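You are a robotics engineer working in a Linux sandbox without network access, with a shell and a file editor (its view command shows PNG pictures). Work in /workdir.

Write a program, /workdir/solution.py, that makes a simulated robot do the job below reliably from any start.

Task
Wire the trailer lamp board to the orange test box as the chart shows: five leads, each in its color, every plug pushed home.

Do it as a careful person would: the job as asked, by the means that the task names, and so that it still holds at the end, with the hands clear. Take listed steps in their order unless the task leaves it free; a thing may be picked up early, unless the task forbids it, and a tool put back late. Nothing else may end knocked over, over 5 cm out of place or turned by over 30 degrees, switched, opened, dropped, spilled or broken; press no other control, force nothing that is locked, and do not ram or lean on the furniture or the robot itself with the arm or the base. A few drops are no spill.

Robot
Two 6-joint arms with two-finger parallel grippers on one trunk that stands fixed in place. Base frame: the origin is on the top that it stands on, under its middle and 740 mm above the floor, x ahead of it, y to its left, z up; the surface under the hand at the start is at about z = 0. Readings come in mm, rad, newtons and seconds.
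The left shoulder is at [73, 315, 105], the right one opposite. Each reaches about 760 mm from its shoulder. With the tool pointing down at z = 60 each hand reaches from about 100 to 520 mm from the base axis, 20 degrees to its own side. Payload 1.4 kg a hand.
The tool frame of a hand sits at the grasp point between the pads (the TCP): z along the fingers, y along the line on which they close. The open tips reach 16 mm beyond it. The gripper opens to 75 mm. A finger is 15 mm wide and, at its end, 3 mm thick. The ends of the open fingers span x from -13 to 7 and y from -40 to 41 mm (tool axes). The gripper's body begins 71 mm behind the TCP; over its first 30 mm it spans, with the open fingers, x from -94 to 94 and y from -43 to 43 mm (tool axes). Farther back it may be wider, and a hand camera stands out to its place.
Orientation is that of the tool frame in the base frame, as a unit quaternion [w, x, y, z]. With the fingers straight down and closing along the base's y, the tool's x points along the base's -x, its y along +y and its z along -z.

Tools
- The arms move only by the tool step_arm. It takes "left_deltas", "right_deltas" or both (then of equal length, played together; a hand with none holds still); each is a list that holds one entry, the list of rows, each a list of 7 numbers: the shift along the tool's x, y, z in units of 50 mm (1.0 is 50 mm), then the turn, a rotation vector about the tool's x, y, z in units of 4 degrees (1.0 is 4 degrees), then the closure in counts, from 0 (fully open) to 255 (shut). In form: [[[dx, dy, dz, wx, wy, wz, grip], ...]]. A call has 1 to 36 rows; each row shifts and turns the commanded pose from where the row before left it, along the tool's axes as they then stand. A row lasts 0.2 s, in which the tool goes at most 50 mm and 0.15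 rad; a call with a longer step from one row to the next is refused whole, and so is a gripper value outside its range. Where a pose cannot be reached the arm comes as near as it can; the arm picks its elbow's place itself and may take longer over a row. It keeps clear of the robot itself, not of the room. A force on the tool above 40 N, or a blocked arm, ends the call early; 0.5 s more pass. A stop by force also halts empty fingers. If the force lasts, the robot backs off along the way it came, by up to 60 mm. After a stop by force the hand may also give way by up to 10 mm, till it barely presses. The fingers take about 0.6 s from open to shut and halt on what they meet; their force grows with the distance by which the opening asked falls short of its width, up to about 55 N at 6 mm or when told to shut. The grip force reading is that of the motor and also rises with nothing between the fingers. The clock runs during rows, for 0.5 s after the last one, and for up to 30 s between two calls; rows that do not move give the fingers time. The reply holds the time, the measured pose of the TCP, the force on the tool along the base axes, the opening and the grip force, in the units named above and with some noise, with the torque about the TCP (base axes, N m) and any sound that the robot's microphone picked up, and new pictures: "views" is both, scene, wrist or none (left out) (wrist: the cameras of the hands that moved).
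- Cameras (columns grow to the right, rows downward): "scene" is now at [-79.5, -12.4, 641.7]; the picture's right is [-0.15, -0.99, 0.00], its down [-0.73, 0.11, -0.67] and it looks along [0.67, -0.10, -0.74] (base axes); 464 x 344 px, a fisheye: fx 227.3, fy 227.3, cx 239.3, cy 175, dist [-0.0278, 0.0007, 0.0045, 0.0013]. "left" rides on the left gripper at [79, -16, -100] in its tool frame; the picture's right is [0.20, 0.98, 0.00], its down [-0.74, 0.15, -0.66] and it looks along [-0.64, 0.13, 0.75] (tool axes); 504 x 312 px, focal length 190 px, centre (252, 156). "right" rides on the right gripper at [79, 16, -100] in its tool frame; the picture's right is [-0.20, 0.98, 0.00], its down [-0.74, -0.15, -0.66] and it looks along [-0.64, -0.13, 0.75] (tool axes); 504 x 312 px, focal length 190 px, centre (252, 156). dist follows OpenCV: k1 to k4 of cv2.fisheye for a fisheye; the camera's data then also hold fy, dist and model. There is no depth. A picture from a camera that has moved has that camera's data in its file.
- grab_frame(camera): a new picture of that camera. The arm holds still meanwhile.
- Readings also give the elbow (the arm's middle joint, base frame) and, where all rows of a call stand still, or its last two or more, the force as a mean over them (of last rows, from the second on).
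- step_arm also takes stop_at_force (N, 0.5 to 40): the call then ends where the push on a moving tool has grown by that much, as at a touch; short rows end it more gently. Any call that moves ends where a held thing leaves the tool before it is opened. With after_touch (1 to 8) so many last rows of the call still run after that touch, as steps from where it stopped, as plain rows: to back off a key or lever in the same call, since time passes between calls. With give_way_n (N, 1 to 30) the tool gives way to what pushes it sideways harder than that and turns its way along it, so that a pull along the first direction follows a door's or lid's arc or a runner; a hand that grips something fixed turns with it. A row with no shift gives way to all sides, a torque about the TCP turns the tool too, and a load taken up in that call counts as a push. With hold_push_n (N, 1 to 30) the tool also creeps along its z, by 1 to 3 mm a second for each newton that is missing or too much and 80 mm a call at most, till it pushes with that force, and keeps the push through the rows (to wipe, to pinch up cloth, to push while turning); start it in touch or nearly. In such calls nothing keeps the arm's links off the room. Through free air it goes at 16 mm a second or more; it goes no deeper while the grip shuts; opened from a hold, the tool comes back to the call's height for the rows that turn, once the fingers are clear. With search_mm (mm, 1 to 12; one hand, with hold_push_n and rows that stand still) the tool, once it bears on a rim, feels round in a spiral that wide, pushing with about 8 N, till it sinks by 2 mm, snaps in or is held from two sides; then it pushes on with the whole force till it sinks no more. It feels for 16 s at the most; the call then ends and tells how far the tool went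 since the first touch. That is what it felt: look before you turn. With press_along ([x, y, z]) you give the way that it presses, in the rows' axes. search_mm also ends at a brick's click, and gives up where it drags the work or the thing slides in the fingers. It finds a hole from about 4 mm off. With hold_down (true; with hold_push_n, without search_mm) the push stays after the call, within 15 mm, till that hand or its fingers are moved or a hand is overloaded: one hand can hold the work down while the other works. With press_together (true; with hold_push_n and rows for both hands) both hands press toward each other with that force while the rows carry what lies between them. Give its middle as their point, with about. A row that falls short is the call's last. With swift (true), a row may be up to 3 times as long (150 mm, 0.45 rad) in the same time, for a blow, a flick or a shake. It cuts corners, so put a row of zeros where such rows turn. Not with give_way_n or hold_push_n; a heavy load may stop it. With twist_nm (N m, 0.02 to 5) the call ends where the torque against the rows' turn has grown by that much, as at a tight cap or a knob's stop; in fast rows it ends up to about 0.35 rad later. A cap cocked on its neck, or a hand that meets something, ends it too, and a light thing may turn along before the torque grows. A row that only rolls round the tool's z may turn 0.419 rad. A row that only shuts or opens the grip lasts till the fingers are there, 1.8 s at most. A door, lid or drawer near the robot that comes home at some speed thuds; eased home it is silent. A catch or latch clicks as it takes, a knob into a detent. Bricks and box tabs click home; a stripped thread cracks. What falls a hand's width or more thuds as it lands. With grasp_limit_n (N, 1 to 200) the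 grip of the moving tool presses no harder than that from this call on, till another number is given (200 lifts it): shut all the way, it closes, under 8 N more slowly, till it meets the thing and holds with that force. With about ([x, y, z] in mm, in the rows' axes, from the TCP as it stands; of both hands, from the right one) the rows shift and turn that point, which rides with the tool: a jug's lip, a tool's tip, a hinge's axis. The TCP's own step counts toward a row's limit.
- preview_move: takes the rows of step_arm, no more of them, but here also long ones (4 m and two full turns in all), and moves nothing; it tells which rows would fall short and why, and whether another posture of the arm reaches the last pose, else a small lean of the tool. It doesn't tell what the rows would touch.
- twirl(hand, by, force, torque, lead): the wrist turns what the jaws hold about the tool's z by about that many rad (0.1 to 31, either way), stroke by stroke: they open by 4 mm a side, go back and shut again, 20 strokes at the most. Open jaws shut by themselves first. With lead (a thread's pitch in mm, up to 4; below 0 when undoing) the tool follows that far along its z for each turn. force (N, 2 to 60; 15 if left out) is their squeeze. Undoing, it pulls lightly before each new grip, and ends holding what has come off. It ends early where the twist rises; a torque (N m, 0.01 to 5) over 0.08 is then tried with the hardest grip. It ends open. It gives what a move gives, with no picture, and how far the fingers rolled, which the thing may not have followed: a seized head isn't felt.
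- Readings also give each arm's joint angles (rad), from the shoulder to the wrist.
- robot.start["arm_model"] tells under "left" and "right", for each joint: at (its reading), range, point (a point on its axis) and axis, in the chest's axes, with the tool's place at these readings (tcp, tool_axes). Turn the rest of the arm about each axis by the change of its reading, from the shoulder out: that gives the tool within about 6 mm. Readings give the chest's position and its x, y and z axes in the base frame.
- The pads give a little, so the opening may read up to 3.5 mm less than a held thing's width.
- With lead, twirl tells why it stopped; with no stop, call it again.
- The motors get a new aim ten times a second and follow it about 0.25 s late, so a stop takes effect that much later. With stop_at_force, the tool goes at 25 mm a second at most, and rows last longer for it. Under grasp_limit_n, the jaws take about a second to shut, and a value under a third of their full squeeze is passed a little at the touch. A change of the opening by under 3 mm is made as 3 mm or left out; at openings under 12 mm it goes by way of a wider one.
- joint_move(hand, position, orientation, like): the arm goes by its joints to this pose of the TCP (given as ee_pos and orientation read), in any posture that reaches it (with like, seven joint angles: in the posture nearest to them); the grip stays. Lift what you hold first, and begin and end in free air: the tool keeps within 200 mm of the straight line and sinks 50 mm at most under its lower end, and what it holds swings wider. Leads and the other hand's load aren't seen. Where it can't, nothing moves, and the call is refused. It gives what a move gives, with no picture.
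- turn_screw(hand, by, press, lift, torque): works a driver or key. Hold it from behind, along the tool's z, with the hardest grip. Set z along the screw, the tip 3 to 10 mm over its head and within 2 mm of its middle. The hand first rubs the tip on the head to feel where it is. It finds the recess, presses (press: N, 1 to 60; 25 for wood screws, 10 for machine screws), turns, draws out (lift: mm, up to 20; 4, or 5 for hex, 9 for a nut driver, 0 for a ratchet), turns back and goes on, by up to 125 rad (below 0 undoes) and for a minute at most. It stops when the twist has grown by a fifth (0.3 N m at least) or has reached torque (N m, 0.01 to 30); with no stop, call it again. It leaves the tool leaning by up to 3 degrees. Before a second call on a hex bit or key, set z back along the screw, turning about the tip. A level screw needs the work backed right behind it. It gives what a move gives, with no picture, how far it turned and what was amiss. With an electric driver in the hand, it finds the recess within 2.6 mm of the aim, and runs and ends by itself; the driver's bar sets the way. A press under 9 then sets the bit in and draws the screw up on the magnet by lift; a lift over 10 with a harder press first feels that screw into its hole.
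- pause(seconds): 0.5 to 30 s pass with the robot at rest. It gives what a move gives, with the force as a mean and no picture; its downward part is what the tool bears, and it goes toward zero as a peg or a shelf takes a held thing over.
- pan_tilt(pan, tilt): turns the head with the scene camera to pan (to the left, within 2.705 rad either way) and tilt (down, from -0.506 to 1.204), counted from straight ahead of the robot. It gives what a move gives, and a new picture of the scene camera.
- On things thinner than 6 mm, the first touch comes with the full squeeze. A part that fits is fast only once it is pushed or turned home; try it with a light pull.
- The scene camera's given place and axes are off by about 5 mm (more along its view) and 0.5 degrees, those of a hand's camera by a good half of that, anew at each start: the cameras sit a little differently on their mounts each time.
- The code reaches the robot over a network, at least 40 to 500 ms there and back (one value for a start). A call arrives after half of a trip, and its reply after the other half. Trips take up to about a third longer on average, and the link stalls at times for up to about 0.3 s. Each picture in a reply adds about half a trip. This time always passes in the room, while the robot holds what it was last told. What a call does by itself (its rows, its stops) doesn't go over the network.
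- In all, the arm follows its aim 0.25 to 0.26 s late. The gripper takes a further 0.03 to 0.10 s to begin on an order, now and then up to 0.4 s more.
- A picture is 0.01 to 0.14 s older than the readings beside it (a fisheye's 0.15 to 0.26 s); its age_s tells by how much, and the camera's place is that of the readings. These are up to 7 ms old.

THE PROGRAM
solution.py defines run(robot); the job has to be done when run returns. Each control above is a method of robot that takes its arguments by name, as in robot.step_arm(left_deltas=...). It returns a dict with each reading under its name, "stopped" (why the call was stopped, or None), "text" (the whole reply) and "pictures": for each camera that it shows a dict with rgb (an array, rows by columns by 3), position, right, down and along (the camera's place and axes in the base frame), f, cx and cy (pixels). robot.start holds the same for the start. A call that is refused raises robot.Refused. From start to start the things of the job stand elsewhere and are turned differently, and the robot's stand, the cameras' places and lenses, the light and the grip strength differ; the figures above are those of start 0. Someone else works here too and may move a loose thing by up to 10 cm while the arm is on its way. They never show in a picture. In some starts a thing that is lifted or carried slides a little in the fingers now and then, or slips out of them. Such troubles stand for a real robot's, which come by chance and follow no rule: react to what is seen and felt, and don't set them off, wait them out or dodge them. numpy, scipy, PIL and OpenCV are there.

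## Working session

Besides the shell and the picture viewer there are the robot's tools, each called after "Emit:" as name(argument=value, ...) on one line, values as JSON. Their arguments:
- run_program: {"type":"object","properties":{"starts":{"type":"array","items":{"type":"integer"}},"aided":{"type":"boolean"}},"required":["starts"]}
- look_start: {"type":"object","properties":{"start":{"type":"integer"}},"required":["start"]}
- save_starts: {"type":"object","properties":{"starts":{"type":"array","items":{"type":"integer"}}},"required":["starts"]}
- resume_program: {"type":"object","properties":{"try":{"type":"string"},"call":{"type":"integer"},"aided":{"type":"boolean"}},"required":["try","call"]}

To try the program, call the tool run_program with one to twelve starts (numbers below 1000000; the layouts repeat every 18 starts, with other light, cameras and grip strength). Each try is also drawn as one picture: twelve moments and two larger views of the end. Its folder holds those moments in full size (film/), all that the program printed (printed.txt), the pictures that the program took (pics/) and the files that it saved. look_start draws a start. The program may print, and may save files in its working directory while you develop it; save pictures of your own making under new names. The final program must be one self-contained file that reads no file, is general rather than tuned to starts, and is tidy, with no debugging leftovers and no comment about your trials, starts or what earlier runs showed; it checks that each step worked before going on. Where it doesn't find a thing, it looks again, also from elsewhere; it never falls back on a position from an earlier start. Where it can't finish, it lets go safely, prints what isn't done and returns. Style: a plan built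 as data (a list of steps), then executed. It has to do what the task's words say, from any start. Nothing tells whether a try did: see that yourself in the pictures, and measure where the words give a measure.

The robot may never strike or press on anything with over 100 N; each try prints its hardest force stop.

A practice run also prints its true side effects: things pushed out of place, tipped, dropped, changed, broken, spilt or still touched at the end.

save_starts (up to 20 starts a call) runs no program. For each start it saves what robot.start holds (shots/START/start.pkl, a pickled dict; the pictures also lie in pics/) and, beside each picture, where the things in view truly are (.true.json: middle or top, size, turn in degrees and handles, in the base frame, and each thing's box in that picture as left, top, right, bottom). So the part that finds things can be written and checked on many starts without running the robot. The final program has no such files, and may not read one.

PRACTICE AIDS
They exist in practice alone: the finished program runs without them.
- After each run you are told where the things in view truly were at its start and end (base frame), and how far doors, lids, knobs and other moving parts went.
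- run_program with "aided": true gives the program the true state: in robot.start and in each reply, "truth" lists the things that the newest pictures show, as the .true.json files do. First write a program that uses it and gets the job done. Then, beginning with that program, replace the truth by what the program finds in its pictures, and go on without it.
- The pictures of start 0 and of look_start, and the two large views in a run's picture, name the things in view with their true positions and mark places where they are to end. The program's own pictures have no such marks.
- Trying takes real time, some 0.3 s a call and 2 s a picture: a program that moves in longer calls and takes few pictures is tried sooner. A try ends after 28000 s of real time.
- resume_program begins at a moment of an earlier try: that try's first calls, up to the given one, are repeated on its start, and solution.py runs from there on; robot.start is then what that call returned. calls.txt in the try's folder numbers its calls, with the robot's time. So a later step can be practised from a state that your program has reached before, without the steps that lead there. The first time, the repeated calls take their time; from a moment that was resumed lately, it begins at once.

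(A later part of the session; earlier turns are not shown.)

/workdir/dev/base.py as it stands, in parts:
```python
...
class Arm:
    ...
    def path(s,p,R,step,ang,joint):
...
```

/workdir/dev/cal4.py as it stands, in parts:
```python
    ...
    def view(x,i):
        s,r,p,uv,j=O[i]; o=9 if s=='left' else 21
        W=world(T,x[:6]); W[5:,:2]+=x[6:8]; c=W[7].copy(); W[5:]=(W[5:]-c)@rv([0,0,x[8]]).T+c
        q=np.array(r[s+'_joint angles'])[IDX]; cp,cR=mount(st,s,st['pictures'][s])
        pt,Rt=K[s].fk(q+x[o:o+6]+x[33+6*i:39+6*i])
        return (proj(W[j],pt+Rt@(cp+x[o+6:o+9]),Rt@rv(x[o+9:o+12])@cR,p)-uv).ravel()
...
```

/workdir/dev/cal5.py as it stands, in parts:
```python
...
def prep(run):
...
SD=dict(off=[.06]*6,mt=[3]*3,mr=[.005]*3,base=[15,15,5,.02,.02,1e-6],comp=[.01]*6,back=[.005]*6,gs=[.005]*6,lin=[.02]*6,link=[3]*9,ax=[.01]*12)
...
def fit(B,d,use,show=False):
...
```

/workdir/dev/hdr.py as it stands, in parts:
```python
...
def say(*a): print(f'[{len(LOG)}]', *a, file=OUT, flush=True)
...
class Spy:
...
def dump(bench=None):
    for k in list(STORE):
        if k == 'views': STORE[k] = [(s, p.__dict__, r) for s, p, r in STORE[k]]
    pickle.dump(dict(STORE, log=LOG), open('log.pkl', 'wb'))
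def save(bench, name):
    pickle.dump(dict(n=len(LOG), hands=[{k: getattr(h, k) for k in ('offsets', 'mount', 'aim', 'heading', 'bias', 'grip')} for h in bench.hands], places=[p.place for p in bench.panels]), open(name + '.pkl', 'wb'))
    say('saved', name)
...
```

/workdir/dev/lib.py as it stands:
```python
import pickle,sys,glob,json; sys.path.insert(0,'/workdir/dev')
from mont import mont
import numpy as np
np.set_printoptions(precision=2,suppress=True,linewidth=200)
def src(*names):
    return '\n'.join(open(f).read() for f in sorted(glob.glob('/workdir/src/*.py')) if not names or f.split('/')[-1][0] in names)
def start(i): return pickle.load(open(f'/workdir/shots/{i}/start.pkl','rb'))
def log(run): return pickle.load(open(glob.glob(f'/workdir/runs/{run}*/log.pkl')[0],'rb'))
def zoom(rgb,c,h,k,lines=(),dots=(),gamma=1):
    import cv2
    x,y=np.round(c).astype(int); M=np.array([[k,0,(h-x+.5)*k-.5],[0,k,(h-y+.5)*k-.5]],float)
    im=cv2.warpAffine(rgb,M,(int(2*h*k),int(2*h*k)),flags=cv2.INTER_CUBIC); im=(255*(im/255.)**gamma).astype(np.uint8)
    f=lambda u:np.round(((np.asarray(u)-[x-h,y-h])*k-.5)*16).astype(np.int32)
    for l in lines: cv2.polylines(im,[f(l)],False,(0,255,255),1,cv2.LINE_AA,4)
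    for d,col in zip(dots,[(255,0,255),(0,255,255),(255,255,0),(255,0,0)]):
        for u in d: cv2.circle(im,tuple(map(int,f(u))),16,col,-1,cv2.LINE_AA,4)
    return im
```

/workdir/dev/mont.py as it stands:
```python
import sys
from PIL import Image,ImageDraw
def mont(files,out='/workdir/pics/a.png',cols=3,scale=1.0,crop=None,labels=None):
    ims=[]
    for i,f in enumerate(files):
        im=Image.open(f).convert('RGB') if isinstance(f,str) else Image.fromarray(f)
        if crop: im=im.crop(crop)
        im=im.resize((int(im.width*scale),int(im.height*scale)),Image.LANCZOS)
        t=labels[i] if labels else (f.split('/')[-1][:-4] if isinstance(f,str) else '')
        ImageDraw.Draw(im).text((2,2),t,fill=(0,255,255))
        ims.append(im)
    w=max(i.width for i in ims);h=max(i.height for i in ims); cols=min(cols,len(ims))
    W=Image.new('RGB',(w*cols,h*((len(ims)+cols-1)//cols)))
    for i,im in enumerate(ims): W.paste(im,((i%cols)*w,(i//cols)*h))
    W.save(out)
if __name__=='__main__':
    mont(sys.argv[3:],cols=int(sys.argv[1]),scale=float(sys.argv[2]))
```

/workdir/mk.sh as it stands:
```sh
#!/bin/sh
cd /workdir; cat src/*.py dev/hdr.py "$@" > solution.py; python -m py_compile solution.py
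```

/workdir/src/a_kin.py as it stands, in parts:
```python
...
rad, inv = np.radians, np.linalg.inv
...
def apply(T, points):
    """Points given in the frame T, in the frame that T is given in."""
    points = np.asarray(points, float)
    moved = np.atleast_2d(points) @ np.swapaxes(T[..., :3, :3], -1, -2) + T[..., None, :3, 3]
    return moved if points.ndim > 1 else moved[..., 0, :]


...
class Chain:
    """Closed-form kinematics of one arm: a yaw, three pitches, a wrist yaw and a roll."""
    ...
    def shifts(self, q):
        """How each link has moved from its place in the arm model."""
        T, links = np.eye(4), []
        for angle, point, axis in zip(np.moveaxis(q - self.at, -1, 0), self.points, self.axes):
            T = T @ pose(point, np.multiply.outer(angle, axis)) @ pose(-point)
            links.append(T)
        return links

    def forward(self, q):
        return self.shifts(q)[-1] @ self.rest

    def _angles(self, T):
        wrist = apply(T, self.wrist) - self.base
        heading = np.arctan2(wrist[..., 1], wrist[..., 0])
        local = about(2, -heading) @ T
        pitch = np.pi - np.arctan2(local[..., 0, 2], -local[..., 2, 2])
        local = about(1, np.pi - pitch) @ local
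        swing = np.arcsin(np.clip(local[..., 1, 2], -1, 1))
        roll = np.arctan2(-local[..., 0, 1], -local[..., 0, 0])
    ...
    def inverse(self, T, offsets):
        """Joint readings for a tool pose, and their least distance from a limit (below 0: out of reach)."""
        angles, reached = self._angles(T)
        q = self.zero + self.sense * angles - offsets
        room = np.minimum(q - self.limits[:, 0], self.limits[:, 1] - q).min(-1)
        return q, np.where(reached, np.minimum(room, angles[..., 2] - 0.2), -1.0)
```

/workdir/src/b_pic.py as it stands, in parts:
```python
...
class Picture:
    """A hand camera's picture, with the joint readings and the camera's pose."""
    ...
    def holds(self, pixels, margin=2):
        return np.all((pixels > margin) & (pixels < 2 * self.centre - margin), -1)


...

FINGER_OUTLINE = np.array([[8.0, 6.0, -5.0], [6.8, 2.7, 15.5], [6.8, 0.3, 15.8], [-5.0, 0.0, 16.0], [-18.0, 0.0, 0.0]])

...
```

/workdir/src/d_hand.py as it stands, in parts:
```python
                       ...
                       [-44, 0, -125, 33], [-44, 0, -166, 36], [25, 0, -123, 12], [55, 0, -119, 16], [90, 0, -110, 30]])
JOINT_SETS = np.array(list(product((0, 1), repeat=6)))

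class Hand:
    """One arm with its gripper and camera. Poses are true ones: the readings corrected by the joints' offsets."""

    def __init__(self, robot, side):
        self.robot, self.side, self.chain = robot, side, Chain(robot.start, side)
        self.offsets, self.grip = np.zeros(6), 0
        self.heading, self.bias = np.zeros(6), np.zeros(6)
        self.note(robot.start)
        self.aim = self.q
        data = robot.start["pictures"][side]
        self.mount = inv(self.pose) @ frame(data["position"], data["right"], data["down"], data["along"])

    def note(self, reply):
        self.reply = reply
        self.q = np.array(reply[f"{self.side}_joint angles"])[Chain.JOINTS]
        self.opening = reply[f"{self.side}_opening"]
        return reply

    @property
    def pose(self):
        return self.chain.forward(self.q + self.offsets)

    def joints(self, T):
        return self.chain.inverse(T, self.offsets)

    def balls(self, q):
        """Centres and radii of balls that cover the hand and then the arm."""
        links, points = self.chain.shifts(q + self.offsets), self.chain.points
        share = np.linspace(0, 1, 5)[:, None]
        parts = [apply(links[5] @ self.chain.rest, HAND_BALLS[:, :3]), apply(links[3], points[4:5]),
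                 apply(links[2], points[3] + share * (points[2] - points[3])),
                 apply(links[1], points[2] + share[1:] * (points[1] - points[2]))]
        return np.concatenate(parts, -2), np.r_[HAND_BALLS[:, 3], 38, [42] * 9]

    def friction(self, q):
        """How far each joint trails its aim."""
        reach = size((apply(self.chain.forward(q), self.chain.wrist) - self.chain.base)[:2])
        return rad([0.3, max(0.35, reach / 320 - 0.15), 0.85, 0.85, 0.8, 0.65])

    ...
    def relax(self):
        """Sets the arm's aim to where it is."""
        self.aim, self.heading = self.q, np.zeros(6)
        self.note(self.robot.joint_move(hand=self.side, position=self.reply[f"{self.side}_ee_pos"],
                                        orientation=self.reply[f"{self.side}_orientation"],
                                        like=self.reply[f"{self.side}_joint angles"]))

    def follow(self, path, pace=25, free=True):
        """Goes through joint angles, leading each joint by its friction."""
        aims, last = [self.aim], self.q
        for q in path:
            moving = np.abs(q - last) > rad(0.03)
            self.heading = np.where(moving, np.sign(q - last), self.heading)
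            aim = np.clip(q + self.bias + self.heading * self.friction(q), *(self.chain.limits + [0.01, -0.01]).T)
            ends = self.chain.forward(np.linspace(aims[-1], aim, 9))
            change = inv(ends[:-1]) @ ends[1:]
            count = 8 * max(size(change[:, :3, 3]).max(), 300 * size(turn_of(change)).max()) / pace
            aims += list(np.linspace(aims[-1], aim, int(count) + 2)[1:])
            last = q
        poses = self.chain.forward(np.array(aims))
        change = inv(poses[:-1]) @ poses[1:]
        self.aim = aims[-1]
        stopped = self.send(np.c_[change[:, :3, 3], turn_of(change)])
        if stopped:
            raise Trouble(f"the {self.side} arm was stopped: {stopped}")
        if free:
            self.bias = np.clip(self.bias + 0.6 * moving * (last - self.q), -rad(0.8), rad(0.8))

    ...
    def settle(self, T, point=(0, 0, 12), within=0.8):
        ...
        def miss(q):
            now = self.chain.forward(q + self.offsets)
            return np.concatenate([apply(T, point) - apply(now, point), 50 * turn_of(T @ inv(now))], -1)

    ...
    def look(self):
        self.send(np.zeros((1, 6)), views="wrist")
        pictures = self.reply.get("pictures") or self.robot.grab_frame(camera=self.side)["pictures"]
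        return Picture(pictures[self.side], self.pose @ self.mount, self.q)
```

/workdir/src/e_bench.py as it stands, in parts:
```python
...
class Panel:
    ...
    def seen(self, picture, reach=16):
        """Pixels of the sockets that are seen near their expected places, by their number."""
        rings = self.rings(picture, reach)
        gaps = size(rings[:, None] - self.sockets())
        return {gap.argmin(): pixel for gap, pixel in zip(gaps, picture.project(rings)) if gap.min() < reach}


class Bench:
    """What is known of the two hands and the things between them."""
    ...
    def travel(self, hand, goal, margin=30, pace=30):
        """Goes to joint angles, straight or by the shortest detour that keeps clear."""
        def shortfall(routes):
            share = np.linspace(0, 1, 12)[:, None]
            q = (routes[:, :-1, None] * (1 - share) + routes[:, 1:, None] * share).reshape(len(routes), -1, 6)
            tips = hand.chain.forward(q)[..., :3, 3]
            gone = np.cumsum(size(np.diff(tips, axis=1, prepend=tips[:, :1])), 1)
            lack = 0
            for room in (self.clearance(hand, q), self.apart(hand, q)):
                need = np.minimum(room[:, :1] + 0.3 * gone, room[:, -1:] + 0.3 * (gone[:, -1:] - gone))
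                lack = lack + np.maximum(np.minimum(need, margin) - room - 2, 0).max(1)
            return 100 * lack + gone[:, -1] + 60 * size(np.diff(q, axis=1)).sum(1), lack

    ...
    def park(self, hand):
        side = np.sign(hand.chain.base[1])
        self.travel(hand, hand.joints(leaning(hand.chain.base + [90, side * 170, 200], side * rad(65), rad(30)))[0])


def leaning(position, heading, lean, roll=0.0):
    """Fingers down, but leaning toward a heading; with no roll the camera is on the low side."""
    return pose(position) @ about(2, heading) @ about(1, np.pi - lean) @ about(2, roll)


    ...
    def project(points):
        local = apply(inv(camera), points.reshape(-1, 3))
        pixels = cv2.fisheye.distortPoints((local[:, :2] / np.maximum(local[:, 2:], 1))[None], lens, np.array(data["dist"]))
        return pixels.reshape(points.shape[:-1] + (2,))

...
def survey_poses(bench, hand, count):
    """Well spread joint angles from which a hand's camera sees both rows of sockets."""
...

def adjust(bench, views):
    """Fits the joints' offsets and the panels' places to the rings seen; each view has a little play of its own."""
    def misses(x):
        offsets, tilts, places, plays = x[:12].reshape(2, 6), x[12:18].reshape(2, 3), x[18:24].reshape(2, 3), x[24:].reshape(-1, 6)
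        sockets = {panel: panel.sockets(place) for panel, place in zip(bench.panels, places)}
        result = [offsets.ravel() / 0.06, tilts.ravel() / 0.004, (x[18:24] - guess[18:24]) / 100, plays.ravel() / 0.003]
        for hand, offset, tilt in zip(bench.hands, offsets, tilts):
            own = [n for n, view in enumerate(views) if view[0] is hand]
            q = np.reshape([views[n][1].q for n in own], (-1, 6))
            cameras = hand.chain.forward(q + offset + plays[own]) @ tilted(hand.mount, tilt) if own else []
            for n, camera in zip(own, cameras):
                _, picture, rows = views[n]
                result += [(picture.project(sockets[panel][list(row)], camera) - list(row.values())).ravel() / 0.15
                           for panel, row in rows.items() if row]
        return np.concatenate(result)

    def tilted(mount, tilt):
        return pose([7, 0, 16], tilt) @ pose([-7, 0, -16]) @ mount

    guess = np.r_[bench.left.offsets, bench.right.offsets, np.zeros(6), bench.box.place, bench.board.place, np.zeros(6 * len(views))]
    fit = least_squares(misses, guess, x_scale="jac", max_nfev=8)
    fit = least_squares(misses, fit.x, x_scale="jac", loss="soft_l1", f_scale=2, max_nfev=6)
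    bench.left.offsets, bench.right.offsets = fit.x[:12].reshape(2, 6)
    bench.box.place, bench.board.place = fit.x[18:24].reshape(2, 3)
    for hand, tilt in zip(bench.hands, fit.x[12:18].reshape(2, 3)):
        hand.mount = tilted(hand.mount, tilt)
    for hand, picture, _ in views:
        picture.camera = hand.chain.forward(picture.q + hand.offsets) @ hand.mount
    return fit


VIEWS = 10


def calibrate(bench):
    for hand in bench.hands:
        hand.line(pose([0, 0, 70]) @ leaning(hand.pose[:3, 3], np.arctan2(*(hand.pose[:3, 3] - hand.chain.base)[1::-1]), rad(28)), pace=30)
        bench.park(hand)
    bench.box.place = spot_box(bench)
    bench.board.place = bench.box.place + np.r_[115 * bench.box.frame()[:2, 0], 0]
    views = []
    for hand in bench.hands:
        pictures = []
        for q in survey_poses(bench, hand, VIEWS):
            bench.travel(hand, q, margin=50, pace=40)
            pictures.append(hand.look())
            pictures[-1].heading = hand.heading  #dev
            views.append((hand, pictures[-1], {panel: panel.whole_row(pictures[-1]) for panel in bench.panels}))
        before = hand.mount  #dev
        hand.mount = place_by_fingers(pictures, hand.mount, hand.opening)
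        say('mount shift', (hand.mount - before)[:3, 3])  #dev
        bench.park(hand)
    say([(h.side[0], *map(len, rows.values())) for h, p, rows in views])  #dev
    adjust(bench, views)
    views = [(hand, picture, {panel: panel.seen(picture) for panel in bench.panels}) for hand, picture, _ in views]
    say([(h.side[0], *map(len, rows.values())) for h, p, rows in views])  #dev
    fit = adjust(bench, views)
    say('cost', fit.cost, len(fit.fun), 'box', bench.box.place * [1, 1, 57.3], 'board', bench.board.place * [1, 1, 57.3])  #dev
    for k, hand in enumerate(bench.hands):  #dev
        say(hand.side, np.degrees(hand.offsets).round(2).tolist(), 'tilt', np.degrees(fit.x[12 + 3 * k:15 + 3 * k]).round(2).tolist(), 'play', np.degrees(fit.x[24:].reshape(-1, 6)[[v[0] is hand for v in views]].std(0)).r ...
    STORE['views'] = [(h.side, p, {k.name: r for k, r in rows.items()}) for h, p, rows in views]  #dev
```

```bash
cd /workdir && cat > /tmp/t.py <<'E'
__name__='x'; exec(open('/workdir/dev/cal5.py').read())
SD['comp']=[1e-6,.004,.004,.01,.01,.01]; SD['gs']=[1e-6,1e-6,1e-6,.005,.005,.005]
for run in ('015_start4','015_start5','015_start7'):
    B,O,D=prep(run); print(run)
    for s in O:
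        play,q,hd,tau=fit(B,O[s],['off','mt','mr','base','comp','back','gs'],True)
print(tau.mean(0),tau.std(0))
E
python /tmp/t.py | sed 's/  */ /g'
```

```text
015_start4
 left base+comp+back+gs cost 107 px 0.84 play [0.07 0.06 0.05 0.07 0.09 0.06]
 off [ 0.89 -0.12 0.34 -3.77 2.77 -2.99] mt [ 2.01 0.98 -3.87] mr [-0.01 -0.07 -0.07] base [-14.28 -6.26 5.48 -0.43 0.62 -0. ] comp [ 0. 0.07 -0.01 0.11 0.85 0.01] back [-0.11 -0.03 -0.02 -0.05 -0.08 -0.06] gs [ 0. 0. 0. -0.03 -0.02 0. ] fingers [ 2.99 1.31 -3.21]
 right base+comp+back+gs cost 115 px 0.42 play [0.05 0.04 0.03 0.03 0.05 0.03]
 off [0.6 0.43 0.35 2.2 1.98 0.89] mt [ 0.41 0.65 -1.35] mr [-0.12 0.24 0.19] base [11.03 1.5 3.22 0.36 0.59 0. ] comp [ 0. 0.04 0.02 0.31 0.3 -0.01] back [-0.14 -0.08 -0.02 -0.02 -0.07 -0.05] gs [-0. 0. 0. 0.02 0.14 -0.01] fingers [ 1.05 0.19 -0.29]
015_start5
 left base+comp+back+gs cost 153 px 0.65 play [0.07 0.11 0.05 0.13 0.07 0.07]
 off [-0.27 -0.54 0. -2.75 -0.83 0.8 ] mt [ 2.59 0.77 -3.76] mr [ 0. 0.01 -0.02] base [-15.23 1.61 3.37 0.14 1.28 0. ] comp [ 0. 0.1 -0.08 0.01 0.29 0.01] back [-0.13 0.05 0.01 -0.1 -0.03 -0.05] gs [ 0. 0. 0. -0.02 0.17 0.01] fingers [ 2.7 0.54 -3.46]
 right base+comp+back+gs cost 64 px 0.66 play [0.07 0.04 0.04 0.05 0.04 0.04]
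 off [ 0.04 0.63 0.33 2.53 -0.18 0.22] mt [-2.96 -2.33 2.49] mr [-0.07 -0.34 -0.22] base [10.26 -1.62 1.29 0.17 0.92 0. ] comp [ 0. 0.01 -0.02 0.27 0.2 0.02] back [-0.08 -0.05 0. -0.01 -0.1 -0.04] gs [-0. 0. 0. 0.02 0.16 0.05] fingers [-1.66 -2.93 2.77]
015_start7
 left base+comp+back+gs cost 164 px 0.68 play [0.07 0.07 0.07 0.06 0.07 0.1 ]
 off [ 0.32 -0.01 -0.03 4.78 -0.12 0.09] mt [ 3.46 1.07 -2.68] mr [0.1 0.07 0.02] base [21.34 1.7 -1.32 0.34 0.63 -0. ] comp [0. 0.07 0.11 0.1 0.24 0.09] back [-0.12 -0.08 -0.02 -0.03 -0.05 -0.04] gs [-0. 0. -0. 0.03 0.06 0.13] fingers [ 4.06 0.8 -1.48]
 right base+comp+back+gs cost 203 px 0.39 play [0.06 0.04 0.06 0.05 0.05 0.06]
 off [ 0.16 0.4 0.72 -1.03 0.02 -2.67] mt [-1.53 -1.17 2.07] mr [ 0.04 -0.08 -0.07] base [-3.53 0.94 2.15 0.03 0.28 0. ] comp [ 0. 0.03 -0.1 0.33 0.43 0. ] back [-0.15 -0.02 -0.03 -0.02 -0.09 -0.06] gs [-0. 0. 0. -0.01 0.08 0.03] fingers [-0.65 -0.97 2.7 ]
[ 0. 6.24 5.74 0.89 0. -0.02] [0. 1.9 0.32 0.29 0.2 0.04]
```

```bash
cd /workdir && python - <<'E'
s=open('src/d_hand.py').read()
s=s.replace('''JOINT_SETS =''','''BACKLASH = rad([0.12, 0.05, 0.02, 0.03, 0.07, 0.05])
JOINT_SETS =''')
s=s.replace('''the readings corrected by the joints' offsets."""''','''corrected for the joints' offsets and the foot's place."""''')
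s=s.replace('''        self.offsets, self.grip = np.zeros(6), 0
        self.heading, self.bias = np.zeros(6), np.zeros(6)
        self.note(robot.start)
        self.aim = self.q
''','''        self.offsets, self.foot, self.grip = np.zeros(6), np.eye(4), 0
        self.heading, self.bias = np.zeros(6), np.zeros(6)
        self.q = self.aim = np.array(robot.start[f"{side}_joint angles"])[Chain.JOINTS]
        self.note(robot.start)
''')
s=s.replace('''        self.q = np.array(reply[f"{self.side}_joint angles"])[Chain.JOINTS]
        self.opening''','''        self.reading = np.array(reply[f"{self.side}_joint angles"])[Chain.JOINTS]
        self.q = np.clip(self.q, self.reading - BACKLASH, self.reading + BACKLASH)
        self.opening''')
s=s.replace('''    @property
    def pose(self):
        return self.chain.forward(self.q + self.offsets)

    def joints(self, T):
        return self.chain.inverse(T, self.offsets)
''','''    def forward(self, q):
        return self.foot @ self.chain.forward(q + self.offsets)

    @property
    def pose(self):
        return self.forward(self.q)

    def joints(self, T):
        return self.chain.inverse(inv(self.foot) @ T, self.offsets)
''')
s=s.replace("links, points = self.chain.shifts(q + self.offsets), self.chain.points","links, points = [self.foot @ link for link in self.chain.shifts(q + self.offsets)], self.chain.points")
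s=s.replace("return rad([0.3, max(0.35, reach / 320 - 0.15), 0.85, 0.85, 0.8, 0.65])","return BACKLASH + rad([0.3, max(0.35, reach / 320 - 0.15), 0.85, 0.85, 0.8, 0.65])")
s=s.replace("self.aim, self.heading = self.q, np.zeros(6)","self.aim, self.heading = self.reading, np.zeros(6)")
s=s.replace("""        self.aim = aims[-1]
""","""        self.aim = aims[-1]
        if len(path) > 1:
            self.q = path[-2]
""")
s=s.replace("now = self.chain.forward(q + self.offsets)","now = self.forward(q)")
open('src/d_hand.py','w').write(s)

s=open('src/b_pic.py').read()
s=s.replace("[[8.0, 6.0, -5.0], [6.8, 2.7, 15.5], [6.8, 0.3, 15.8], [-5.0, 0.0, 16.0], [-18.0, 0.0, 0.0]]","[[7.3, 6.0, -5.7], [6.1, 2.7, 14.8], [6.1, 0.3, 15.1], [-5.7, 0.0, 15.3], [-18.7, 0.0, -0.7]]")
open('src/b_pic.py','w').write(s)

s=open('src/e_bench.py').read()
a=s.index('def adjust'); b=s.index('VIEWS = 10')
s=s[:a]+'''def adjust(bench, views):
    """Fits both arms' errors and the panels' places to the rings seen; each view has a little play of its own."""
    spread = np.r_[0.012, 0.012, 0.012, 0.06, 0.06, 0.06, 12, 6, 3, 0.012, 0.012, 0.004, 0.004, 0.004]
    mounts = [hand.mount for hand in bench.hands]

    def misses(x):
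        arms, places, plays = x[:28].reshape(2, 14), x[28:34].reshape(2, 3), x[34:].reshape(-1, 6)
        bench.box.place, bench.board.place = places
        sockets = {panel: panel.sockets() for panel in bench.panels}
        result = [(arms / spread).ravel(), plays.ravel() / 0.0015]
        for hand, mount, arm in zip(bench.hands, mounts, arms):
            hand.offsets = arm[:6]
            hand.foot = pose(hand.chain.base + arm[6:9], [*arm[9:11], 0]) @ pose(-hand.chain.base)
            hand.mount = pose([7, 0, 16], arm[11:]) @ pose([-7, 0, -16]) @ mount
            own = [n for n, view in enumerate(views) if view[0] is hand]
            for n, camera in zip(own, hand.forward([views[n][1].q for n in own] + plays[own]) @ hand.mount):
                _, picture, rows = views[n]
                picture.camera = camera
                result += [(picture.project(sockets[panel][list(row)]) - list(row.values())).ravel() / 0.12
                           for panel, row in rows.items() if row]
        return np.concatenate(result)

    x = np.r_[np.zeros(28), bench.box.place, bench.board.place, np.zeros(6 * len(views))]
    for loss in ("linear", "soft_l1"):
        x = least_squares(misses, x, x_scale="jac", loss=loss, f_scale=2, max_nfev=6).x
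    say(np.round(x[:28].reshape(2, 14) * np.r_[[57.3] * 6, 1, 1, 1, [57.3] * 5], 1).tolist(), 'play', np.degrees(x[34:].std()).round(2))  #dev
    return np.abs(misses(x))


'''+s[b:]
a=s.index("    say([(h.side[0]"); 
s=s[:a]+'''    adjust(bench, views)
    views = [(hand, picture, {panel: panel.seen(picture) for panel in bench.panels}) for hand, picture, _ in views]
    misses = adjust(bench, views)
    say('rings', [sum(map(len, rows.values())) for h, p, rows in views], 'miss', misses.mean().round(2), misses.max().round(1), 'box', bench.box.place * [1, 1, 57.3], 'board', bench.board.place * [1, 1, 57.3])  #dev
    STORE['views'] = [(h.side, p, {k.name: r for k, r in rows.items()}) for h, p, rows in views]  #dev
'''
s=s.replace("            pictures[-1].heading = hand.heading  #dev\n","").replace("survey_poses(bench, hand, VIEWS)","survey_poses(bench, hand, 10)").replace("VIEWS = 10\n\n\n","")
s=s.replace("tips = hand.chain.forward(q)[..., :3, 3]","tips = hand.forward(q)[..., :3, 3]")
s=s.replace("""        before = hand.mount  #dev
""","").replace("""        say('mount shift', (hand.mount - before)[:3, 3])  #dev
""","")
open('src/e_bench.py','w').write(s)
s=open('dev/hdr.py').read()
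s=s.replace("('offsets', 'mount',","('offsets', 'foot', 'q', 'mount',")
open('dev/hdr.py','w').write(s)
E
cat > dev/g2.py <<'E'
def run(robot):
    try:
        bench=Bench(Spy(robot)); t=time.time()
        calibrate(bench); save(bench,'cal'); say('cpu',time.process_time())
        STORE['pics']=[]
        for hand in bench.hands:
            sg=np.sign(hand.chain.base[1]); yb=bench.box.place[1]
            for x,y,z in ((230,440,110),(330,430,100),(300,330,110),(230,360,60),(370,340,55)):
                p=np.array([x,yb+sg*y,z]); o=np.arctan2(*(p-hand.chain.base)[1::-1])
                for lean in range(5,60,5):
                    q,room=hand.joints(leaning(p,o,rad(lean),0))
                    if room>0.1: break
                bench.travel(hand,q); pic=hand.look(); STORE['pics'].append((hand.side,pic.__dict__,hand.reply.get('truth'),hand.pose,hand.opening))
            bench.park(hand)
    except Exception: say(traceback.format_exc())
    finally: dump()
E
./mk.sh dev/g2.py
```

```text
(no output)
```

Emit:
run_program(starts=[0,4,7,13], aided=true)

```text
start 0: the program ran to its end; ended at 160 s after 73 calls; force stops 0; side effects: none; picture: runs/016_start0/film.png
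truly, at the start (base frame, mm): white test lead middle [333.0, 497.0, 2.0]; white bullet plug middle [206.0, 479.0, 7.0], turned 106.0 degrees; white bullet plug middle [215.0, 448.0, 7.0], turned 106.0 degrees; brown test lead middle [335.0, -290.0, 6.0]; brown bullet plug middle [213.0, -320.0, 7.0], turned 109.0 degrees; brown bullet plug middle [223.0, -350.0, 7.0], turned 109.0 degrees; yellow test lead middle [420.0, 562.0, 2.0]; yellow bullet plug middle [293.0, 551.0, 7.0], turned 101.0 degrees; yellow bullet plug middle [299.0, 521.0, 7.0], turned 109.0 degrees; green test lead middle [486.0, -372.0, 2.0]; green bullet plug middle [382.0, -298.0, 7.0], turned 62.0 degrees; green bullet plug middle [367.0, -326.0, 6.0], turned 62.0 degrees; blue test lead middle [537.0, 323.0, 2.0]; trailer lamp board middle [368.0, 38.0, 46.0], turned -89.0 degrees; wiring chart middle [545.0, 32.0, 133.0], turned -90.0 degrees; five way test box middle [220.0, 40.0, 24.0], turned -90.0 degrees
truly, at the end (base frame, mm): white test lead middle [333.0, 497.0, 2.0]; brown test lead middle [335.0, -290.0, 6.0]; brown bullet plug middle [213.0, -320.0, 7.0], turned 109.0 degrees; brown bullet plug middle [223.0, -350.0, 7.0], turned 109.0 degrees; yellow test lead middle [420.0, 562.0, 2.0]; yellow bullet plug middle [293.0, 551.0, 7.0], turned 101.0 degrees; yellow bullet plug middle [299.0, 521.0, 7.0], turned 109.0 degrees; green test lead middle [486.0, -372.0, 2.0]; blue test lead middle [537.0, 323.0, 2.0]; blue bullet plug middle [416.0, 365.0, 7.0], turned 78.0 degrees; blue bullet plug middle [409.0, 333.0, 7.0], turned 78.0 degrees

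start 4: the program ran to its end; ended at 148 s after 73 calls; force stops 0; side effects: none; picture: runs/016_start4/film.png
truly, at the start (base frame, mm): white test lead middle [383.0, 563.0, 5.0]; white bullet plug middle [257.0, 571.0, 7.0], turned 99.0 degrees; white bullet plug middle [262.0, 539.0, 7.0], turned 99.0 degrees; brown test lead middle [433.0, -321.0, 2.0]; brown bullet plug middle [320.0, -262.0, 7.0], turned 70.0 degrees; brown bullet plug middle [309.0, -292.0, 6.0], turned 70.0 degrees; yellow test lead middle [496.0, 588.0, 2.0]; yellow bullet plug middle [368.0, 583.0, 7.0], turned 100.0 degrees; green test lead middle [558.0, -238.0, 2.0]; green bullet plug middle [430.0, -231.0, 7.0], turned 94.0 degrees; green bullet plug middle [433.0, -263.0, 7.0], turned 94.0 degrees; blue bullet plug middle [471.0, 383.0, 7.0], turned 114.0 degrees; wiring chart middle [581.0, 54.0, 133.0], turned -90.0 degrees; trailer lamp board middle [410.0, 90.0, 46.0], turned -90.0 degrees; five way test box middle [270.0, 90.0, 24.0], turned -90.0 degrees
truly, at the end (base frame, mm): white test lead middle [383.0, 563.0, 5.0]; white bullet plug middle [257.0, 571.0, 7.0], turned 99.0 degrees; white bullet plug middle [262.0, 539.0, 7.0], turned 99.0 degrees; brown test lead middle [433.0, -321.0, 2.0]; yellow test lead middle [496.0, 588.0, 2.0]; yellow bullet plug middle [368.0, 583.0, 7.0], turned 100.0 degrees; yellow bullet plug middle [374.0, 551.0, 7.0], turned 100.0 degrees; green test lead middle [558.0, -238.0, 2.0]; blue test lead middle [580.0, 450.0, 2.0]; blue bullet plug middle [458.0, 413.0, 7.0], turned 114.0 degrees; blue bullet plug middle [471.0, 383.0, 7.0], turned 114.0 degrees; five way test box middle [270.0, 90.0, 24.0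], turned -90.0 degrees

start 7: the program ran to its end; ended at 140 s after 73 calls; force stops 0; side effects: none; picture: runs/016_start7/film.png
truly, at the start (base frame, mm): white test lead middle [333.0, 531.0, 6.0]; white bullet plug middle [207.0, 506.0, 6.0], turned -80.0 degrees; brown test lead middle [507.0, -360.0, 2.0]; brown bullet plug middle [386.0, -317.0, 7.0], turned 77.0 degrees; brown bullet plug middle [379.0, -348.0, 6.0], turned 77.0 degrees; yellow test lead middle [405.0, 557.0, 2.0]; yellow bullet plug middle [288.0, 504.0, 7.0], turned 107.0 degrees; green test lead middle [432.0, -492.0, 1.0]; green bullet plug middle [315.0, -441.0, 6.0], turned 73.0 degrees; green bullet plug middle [306.0, -472.0, 6.0], turned 73.0 degrees; blue test lead middle [491.0, 468.0, 2.0]; blue bullet plug middle [364.0, 454.0, 7.0], turned 103.0 degrees; blue bullet plug middle [371.0, 423.0, 7.0], turned 103.0 degrees; trailer lamp board middle [360.0, 40.0, 46.0], turned -90.0 degrees; wiring chart middle [550.0, 35.0, 133.0], turned -88.0 degrees; five way test box middle [220.0, 40.0, 24.0], turned -90.0 degrees
truly, at the end (base frame, mm): white test lead middle [333.0, 531.0, 6.0]; brown test lead middle [507.0, -360.0, 2.0]; yellow test lead middle [405.0, 557.0, 2.0]; yellow bullet plug middle [279.0, 537.0, 7.0], turned 108.0 degrees; yellow bullet plug middle [288.0, 504.0, 7.0], turned 107.0 degrees; green test lead middle [432.0, -492.0, 1.0]; green bullet plug middle [315.0, -441.0, 6.0], turned 73.0 degrees; green bullet plug middle [306.0, -472.0, 6.0], turned 73.0 degrees; blue test lead middle [491.0, 468.0, 2.0]; blue bullet plug middle [364.0, 454.0, 7.0], turned 103.0 degrees; blue bullet plug middle [371.0, 423.0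, 7.0], turned 103.0 degrees

start 13: the program ran to its end; ended at 147 s after 73 calls; force stops 0; side effects: none; picture: runs/016_start13/film.png
truly, at the start (base frame, mm): white test lead middle [390.0, 592.0, 2.0]; white bullet plug middle [274.0, 538.0, 7.0], turned 122.0 degrees; white bullet plug middle [291.0, 511.0, 6.0], turned 122.0 degrees; brown test lead middle [469.0, -277.0, 6.0]; brown bullet plug middle [348.0, -289.0, 8.0], turned -96.0 degrees; brown bullet plug middle [344.0, -309.0, 7.0], turned -70.0 degrees; yellow test lead middle [591.0, 488.0, 2.0]; yellow bullet plug middle [491.0, 570.0, 7.0], turned 61.0 degrees; yellow bullet plug middle [476.0, 540.0, 6.0], turned 60.0 degrees; green test lead middle [509.0, -278.0, 4.0]; green bullet plug middle [397.0, -217.0, 6.0], turned 69.0 degrees; green bullet plug middle [386.0, -246.0, 6.0], turned 72.0 degrees; blue test lead middle [594.0, 532.0, 5.0]; trailer lamp board middle [410.0, 90.0, 46.0], turned -90.0 degrees; wiring chart middle [592.0, 55.0, 133.0], turned -92.0 degrees; five way test box middle [270.0, 90.0, 24.0], turned -90.0 degrees
truly, at the end (base frame, mm): white test lead middle [390.0, 592.0, 2.0]; white bullet plug middle [274.0, 538.0, 7.0], turned 122.0 degrees; white bullet plug middle [291.0, 511.0, 6.0], turned 122.0 degrees; brown test lead middle [469.0, -277.0, 6.0]; brown bullet plug middle [344.0, -309.0, 7.0], turned -70.0 degrees; yellow test lead middle [591.0, 488.0, 2.0]; yellow bullet plug middle [491.0, 570.0, 7.0], turned 61.0 degrees; yellow bullet plug middle [476.0, 540.0, 6.0], turned 60.0 degrees; green test lead middle [509.0, -278.0, 4.0]; blue test lead middle [594.0, 532.0, 5.0]; blue bullet plug middle [494.0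, 453.0, 7.0], turned 136.0 degrees; blue bullet plug middle [511.0, 433.0, 7.0], turned 133.0 degrees; five way test box middle [270.0, 90.0, 24.0], turned -90.0 degrees
```

```bash
cd /workdir && cat runs/016*/out.txt | cut -c1-300 | sed "s/'//g; s/, /,/g"; python - <<'E'
exec(open('/workdir/dev/lib.py').read())
ims=[]
for r in ('016_start0','016_start4','016_start7','016_start13'):
    P=log(r)['pics']; ims+=[P[i][1]['rgb'][:220] for i in (0,3,7) if i<len(P)]
mont(ims,cols=3,scale=1.2)
E
```

```text
[51] [[0.1,0.5,-0.2,-0.1,-0.1,-4.6,0.0,1.8,4.2,0.3,0.9,-0.2,0.1,0.1],[0.1,0.8,0.9,-1.1,0.9,6.9,-0.0,-1.8,6.3,-0.2,0.1,0.3,-0.1,-0.1]] play 0.05
[51] [[0.1,0.5,0.0,-0.2,-0.1,-4.6,0.1,1.7,4.5,0.3,0.8,-0.0,0.1,-0.0],[0.1,0.8,0.9,-1.1,0.9,7.0,-0.1,-1.7,6.1,-0.2,0.1,0.0,0.0,-0.0]] play 0.05
[51] rings [10,10,8,10,9,9,9,9,7,6,10,10,10,8,10,10,8,10,6,7] miss 0.29 2.0 box [233.   42.9  -0.1] board [350.1  40.5   1. ]
[51] saved cal
[51] cpu 14.048785489
[51] [[0.3,0.7,-0.3,0.7,1.7,1.1,1.5,-0.9,4.4,0.3,0.7,-0.1,-0.1,-0.0],[0.3,-0.2,0.5,-0.7,1.4,-3.0,-1.5,0.9,7.1,-0.4,1.3,-0.1,0.2,0.0]] play 0.06
[51] [[0.3,0.6,-0.5,0.9,1.6,1.0,1.5,-1.1,3.9,0.3,0.8,-0.1,-0.0,-0.1],[0.3,-0.1,0.6,-0.7,1.4,-3.0,-1.5,1.1,6.8,-0.3,1.2,0.0,0.0,-0.0]] play 0.07
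[51] rings [9,10,10,9,10,10,8,9,4,7,10,10,9,10,10,10,10,8,7,6] miss 0.33 3.0 box [282.9  88.7   0. ] board [392.5  88.8   0. ]
[51] saved cal
[51] cpu 13.028137098
[51] [[0.9,0.3,-0.5,-3.3,2.8,-3.1,-12.2,-2.5,2.8,-0.2,0.8,0.0,-0.1,0.1],[0.4,0.4,0.7,2.0,1.8,0.8,12.2,2.5,5.9,-0.2,0.6,-0.3,-0.1,0.1]] play 0.04
[51] [[1.0,0.1,-0.3,-3.4,2.9,-3.0,-12.4,-2.2,4.2,-0.1,1.0,0.1,0.0,-0.1],[0.4,0.4,0.6,2.2,2.0,0.8,12.4,2.2,5.6,-0.1,0.8,-0.0,-0.1,-0.0]] play 0.07
[51] rings [7,9,8,9,10,10,4,7,7,6,10,10,9,9,10,9,8,7,7,7] miss 0.36 4.4 box [284.7  92.   -0.2] board [394.3  91.7  -0.2]
[51] saved cal
[51] cpu 13.815852656
[51] [[0.0,0.5,0.4,4.8,0.1,0.1,11.0,1.4,-0.4,0.3,0.7,-0.1,0.1,-0.0],[0.4,0.5,0.3,-1.1,0.1,-2.7,-11.0,-1.4,5.5,-0.3,0.6,0.0,0.1,-0.0]] play 0.05
[51] [[-0.0,0.3,0.2,5.0,-0.1,0.0,11.2,1.6,-1.3,0.4,0.9,0.0,0.1,-0.0],[0.4,0.4,0.4,-1.2,0.1,-2.7,-11.2,-1.6,5.7,-0.3,0.7,-0.0,-0.0,0.0]] play 0.06
[51] rings [9,10,10,9,8,8,5,10,9,6,10,10,9,9,9,10,8,5,5,5] miss 0.39 7.7 box [223.7  39.5   0.2] board [332.9  39.9   0.3]
[51] saved cal
[51] cpu 13.071894617
```

View /workdir/pics/a.png

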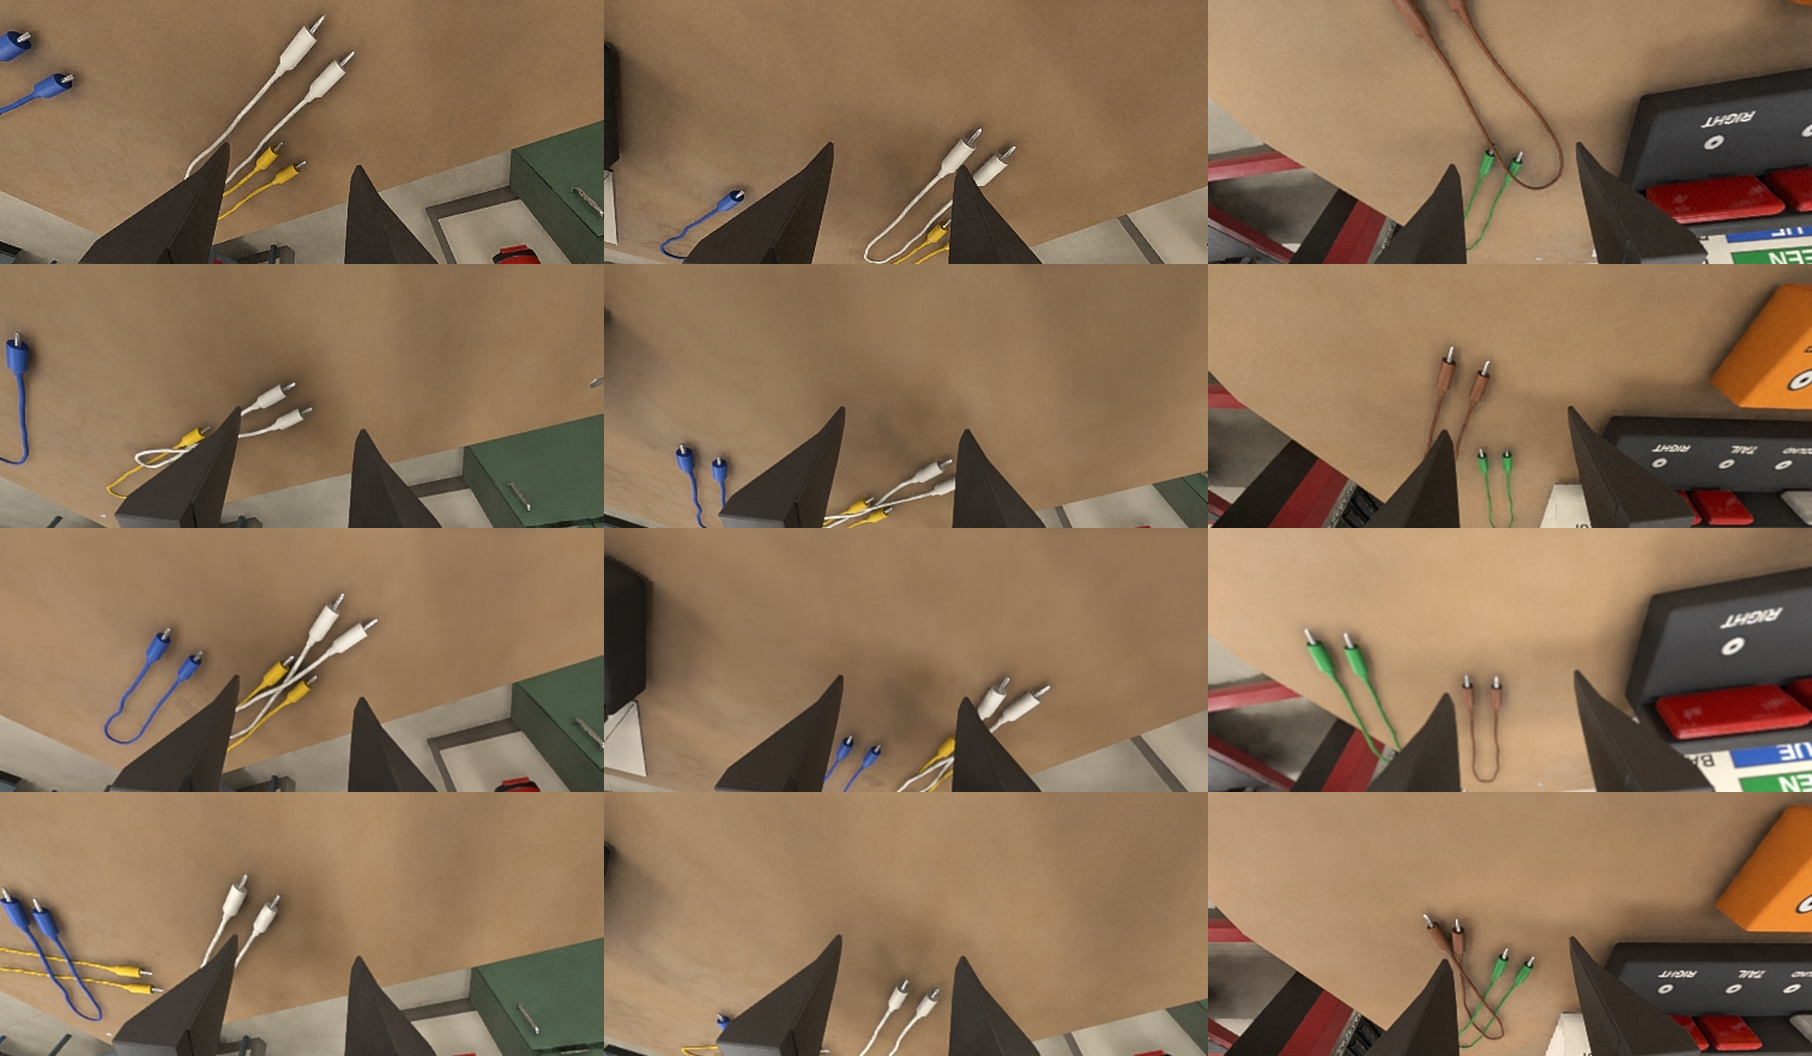

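```bash
cd /workdir && cat >> dev/lib.py <<'E'
def topic(d):
    p=Picture.__new__(Picture); p.__dict__.update(d); return p
def tplugs(truth,colour=''):
    out=[]
    for t in truth or []:
        if 'plug' in t['name'] and t['name'].startswith(colour):
            a=np.radians(t['yaw']+90); out.append((t['name'].split()[0],np.array(t['centre'],float),np.array([np.cos(a),np.sin(a),0]),t))
    return out
E
cat > /tmp/t.py <<'E'
exec(open('/workdir/dev/lib.py').read()); exec(src())
best={}
for r in ('016_start0','016_start4','016_start7','016_start13'):
    for side,d,truth,T,op in log(r)['pics']:
        p=topic(d)
        for c,x,a,t in tplugs(truth):
            u=p.project(x)
            if p.holds(u,25) and u[1]<125: best.setdefault(c,{}).setdefault(r,[]).append((apply(inv(p.camera),x)[2],p,x,a))
ims=[]
for r in ('016_start0','016_start7','016_start13'):
  for c in best:
    if r not in best[c]: ims.append(np.zeros((10,10,3),np.uint8)); continue
    _,p,x,a=min(best[c][r],key=lambda b:b[0]); ims.append(zoom(p.rgb,p.project(x),40,4.5,dots=[p.project(x+np.outer([-26,-16,12,26],a))]))
mont(ims,cols=5); print(t)
E
python /tmp/t.py
```

```text
{'name': 'blue bullet plug', 'centre': [511.0, 433.0, 7.0], 'size': [13.0, 13.0, 52.0], 'yaw': 133.0, 'tilt': 88, 'foot_top_z': [-1.0, 15.0]}
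```

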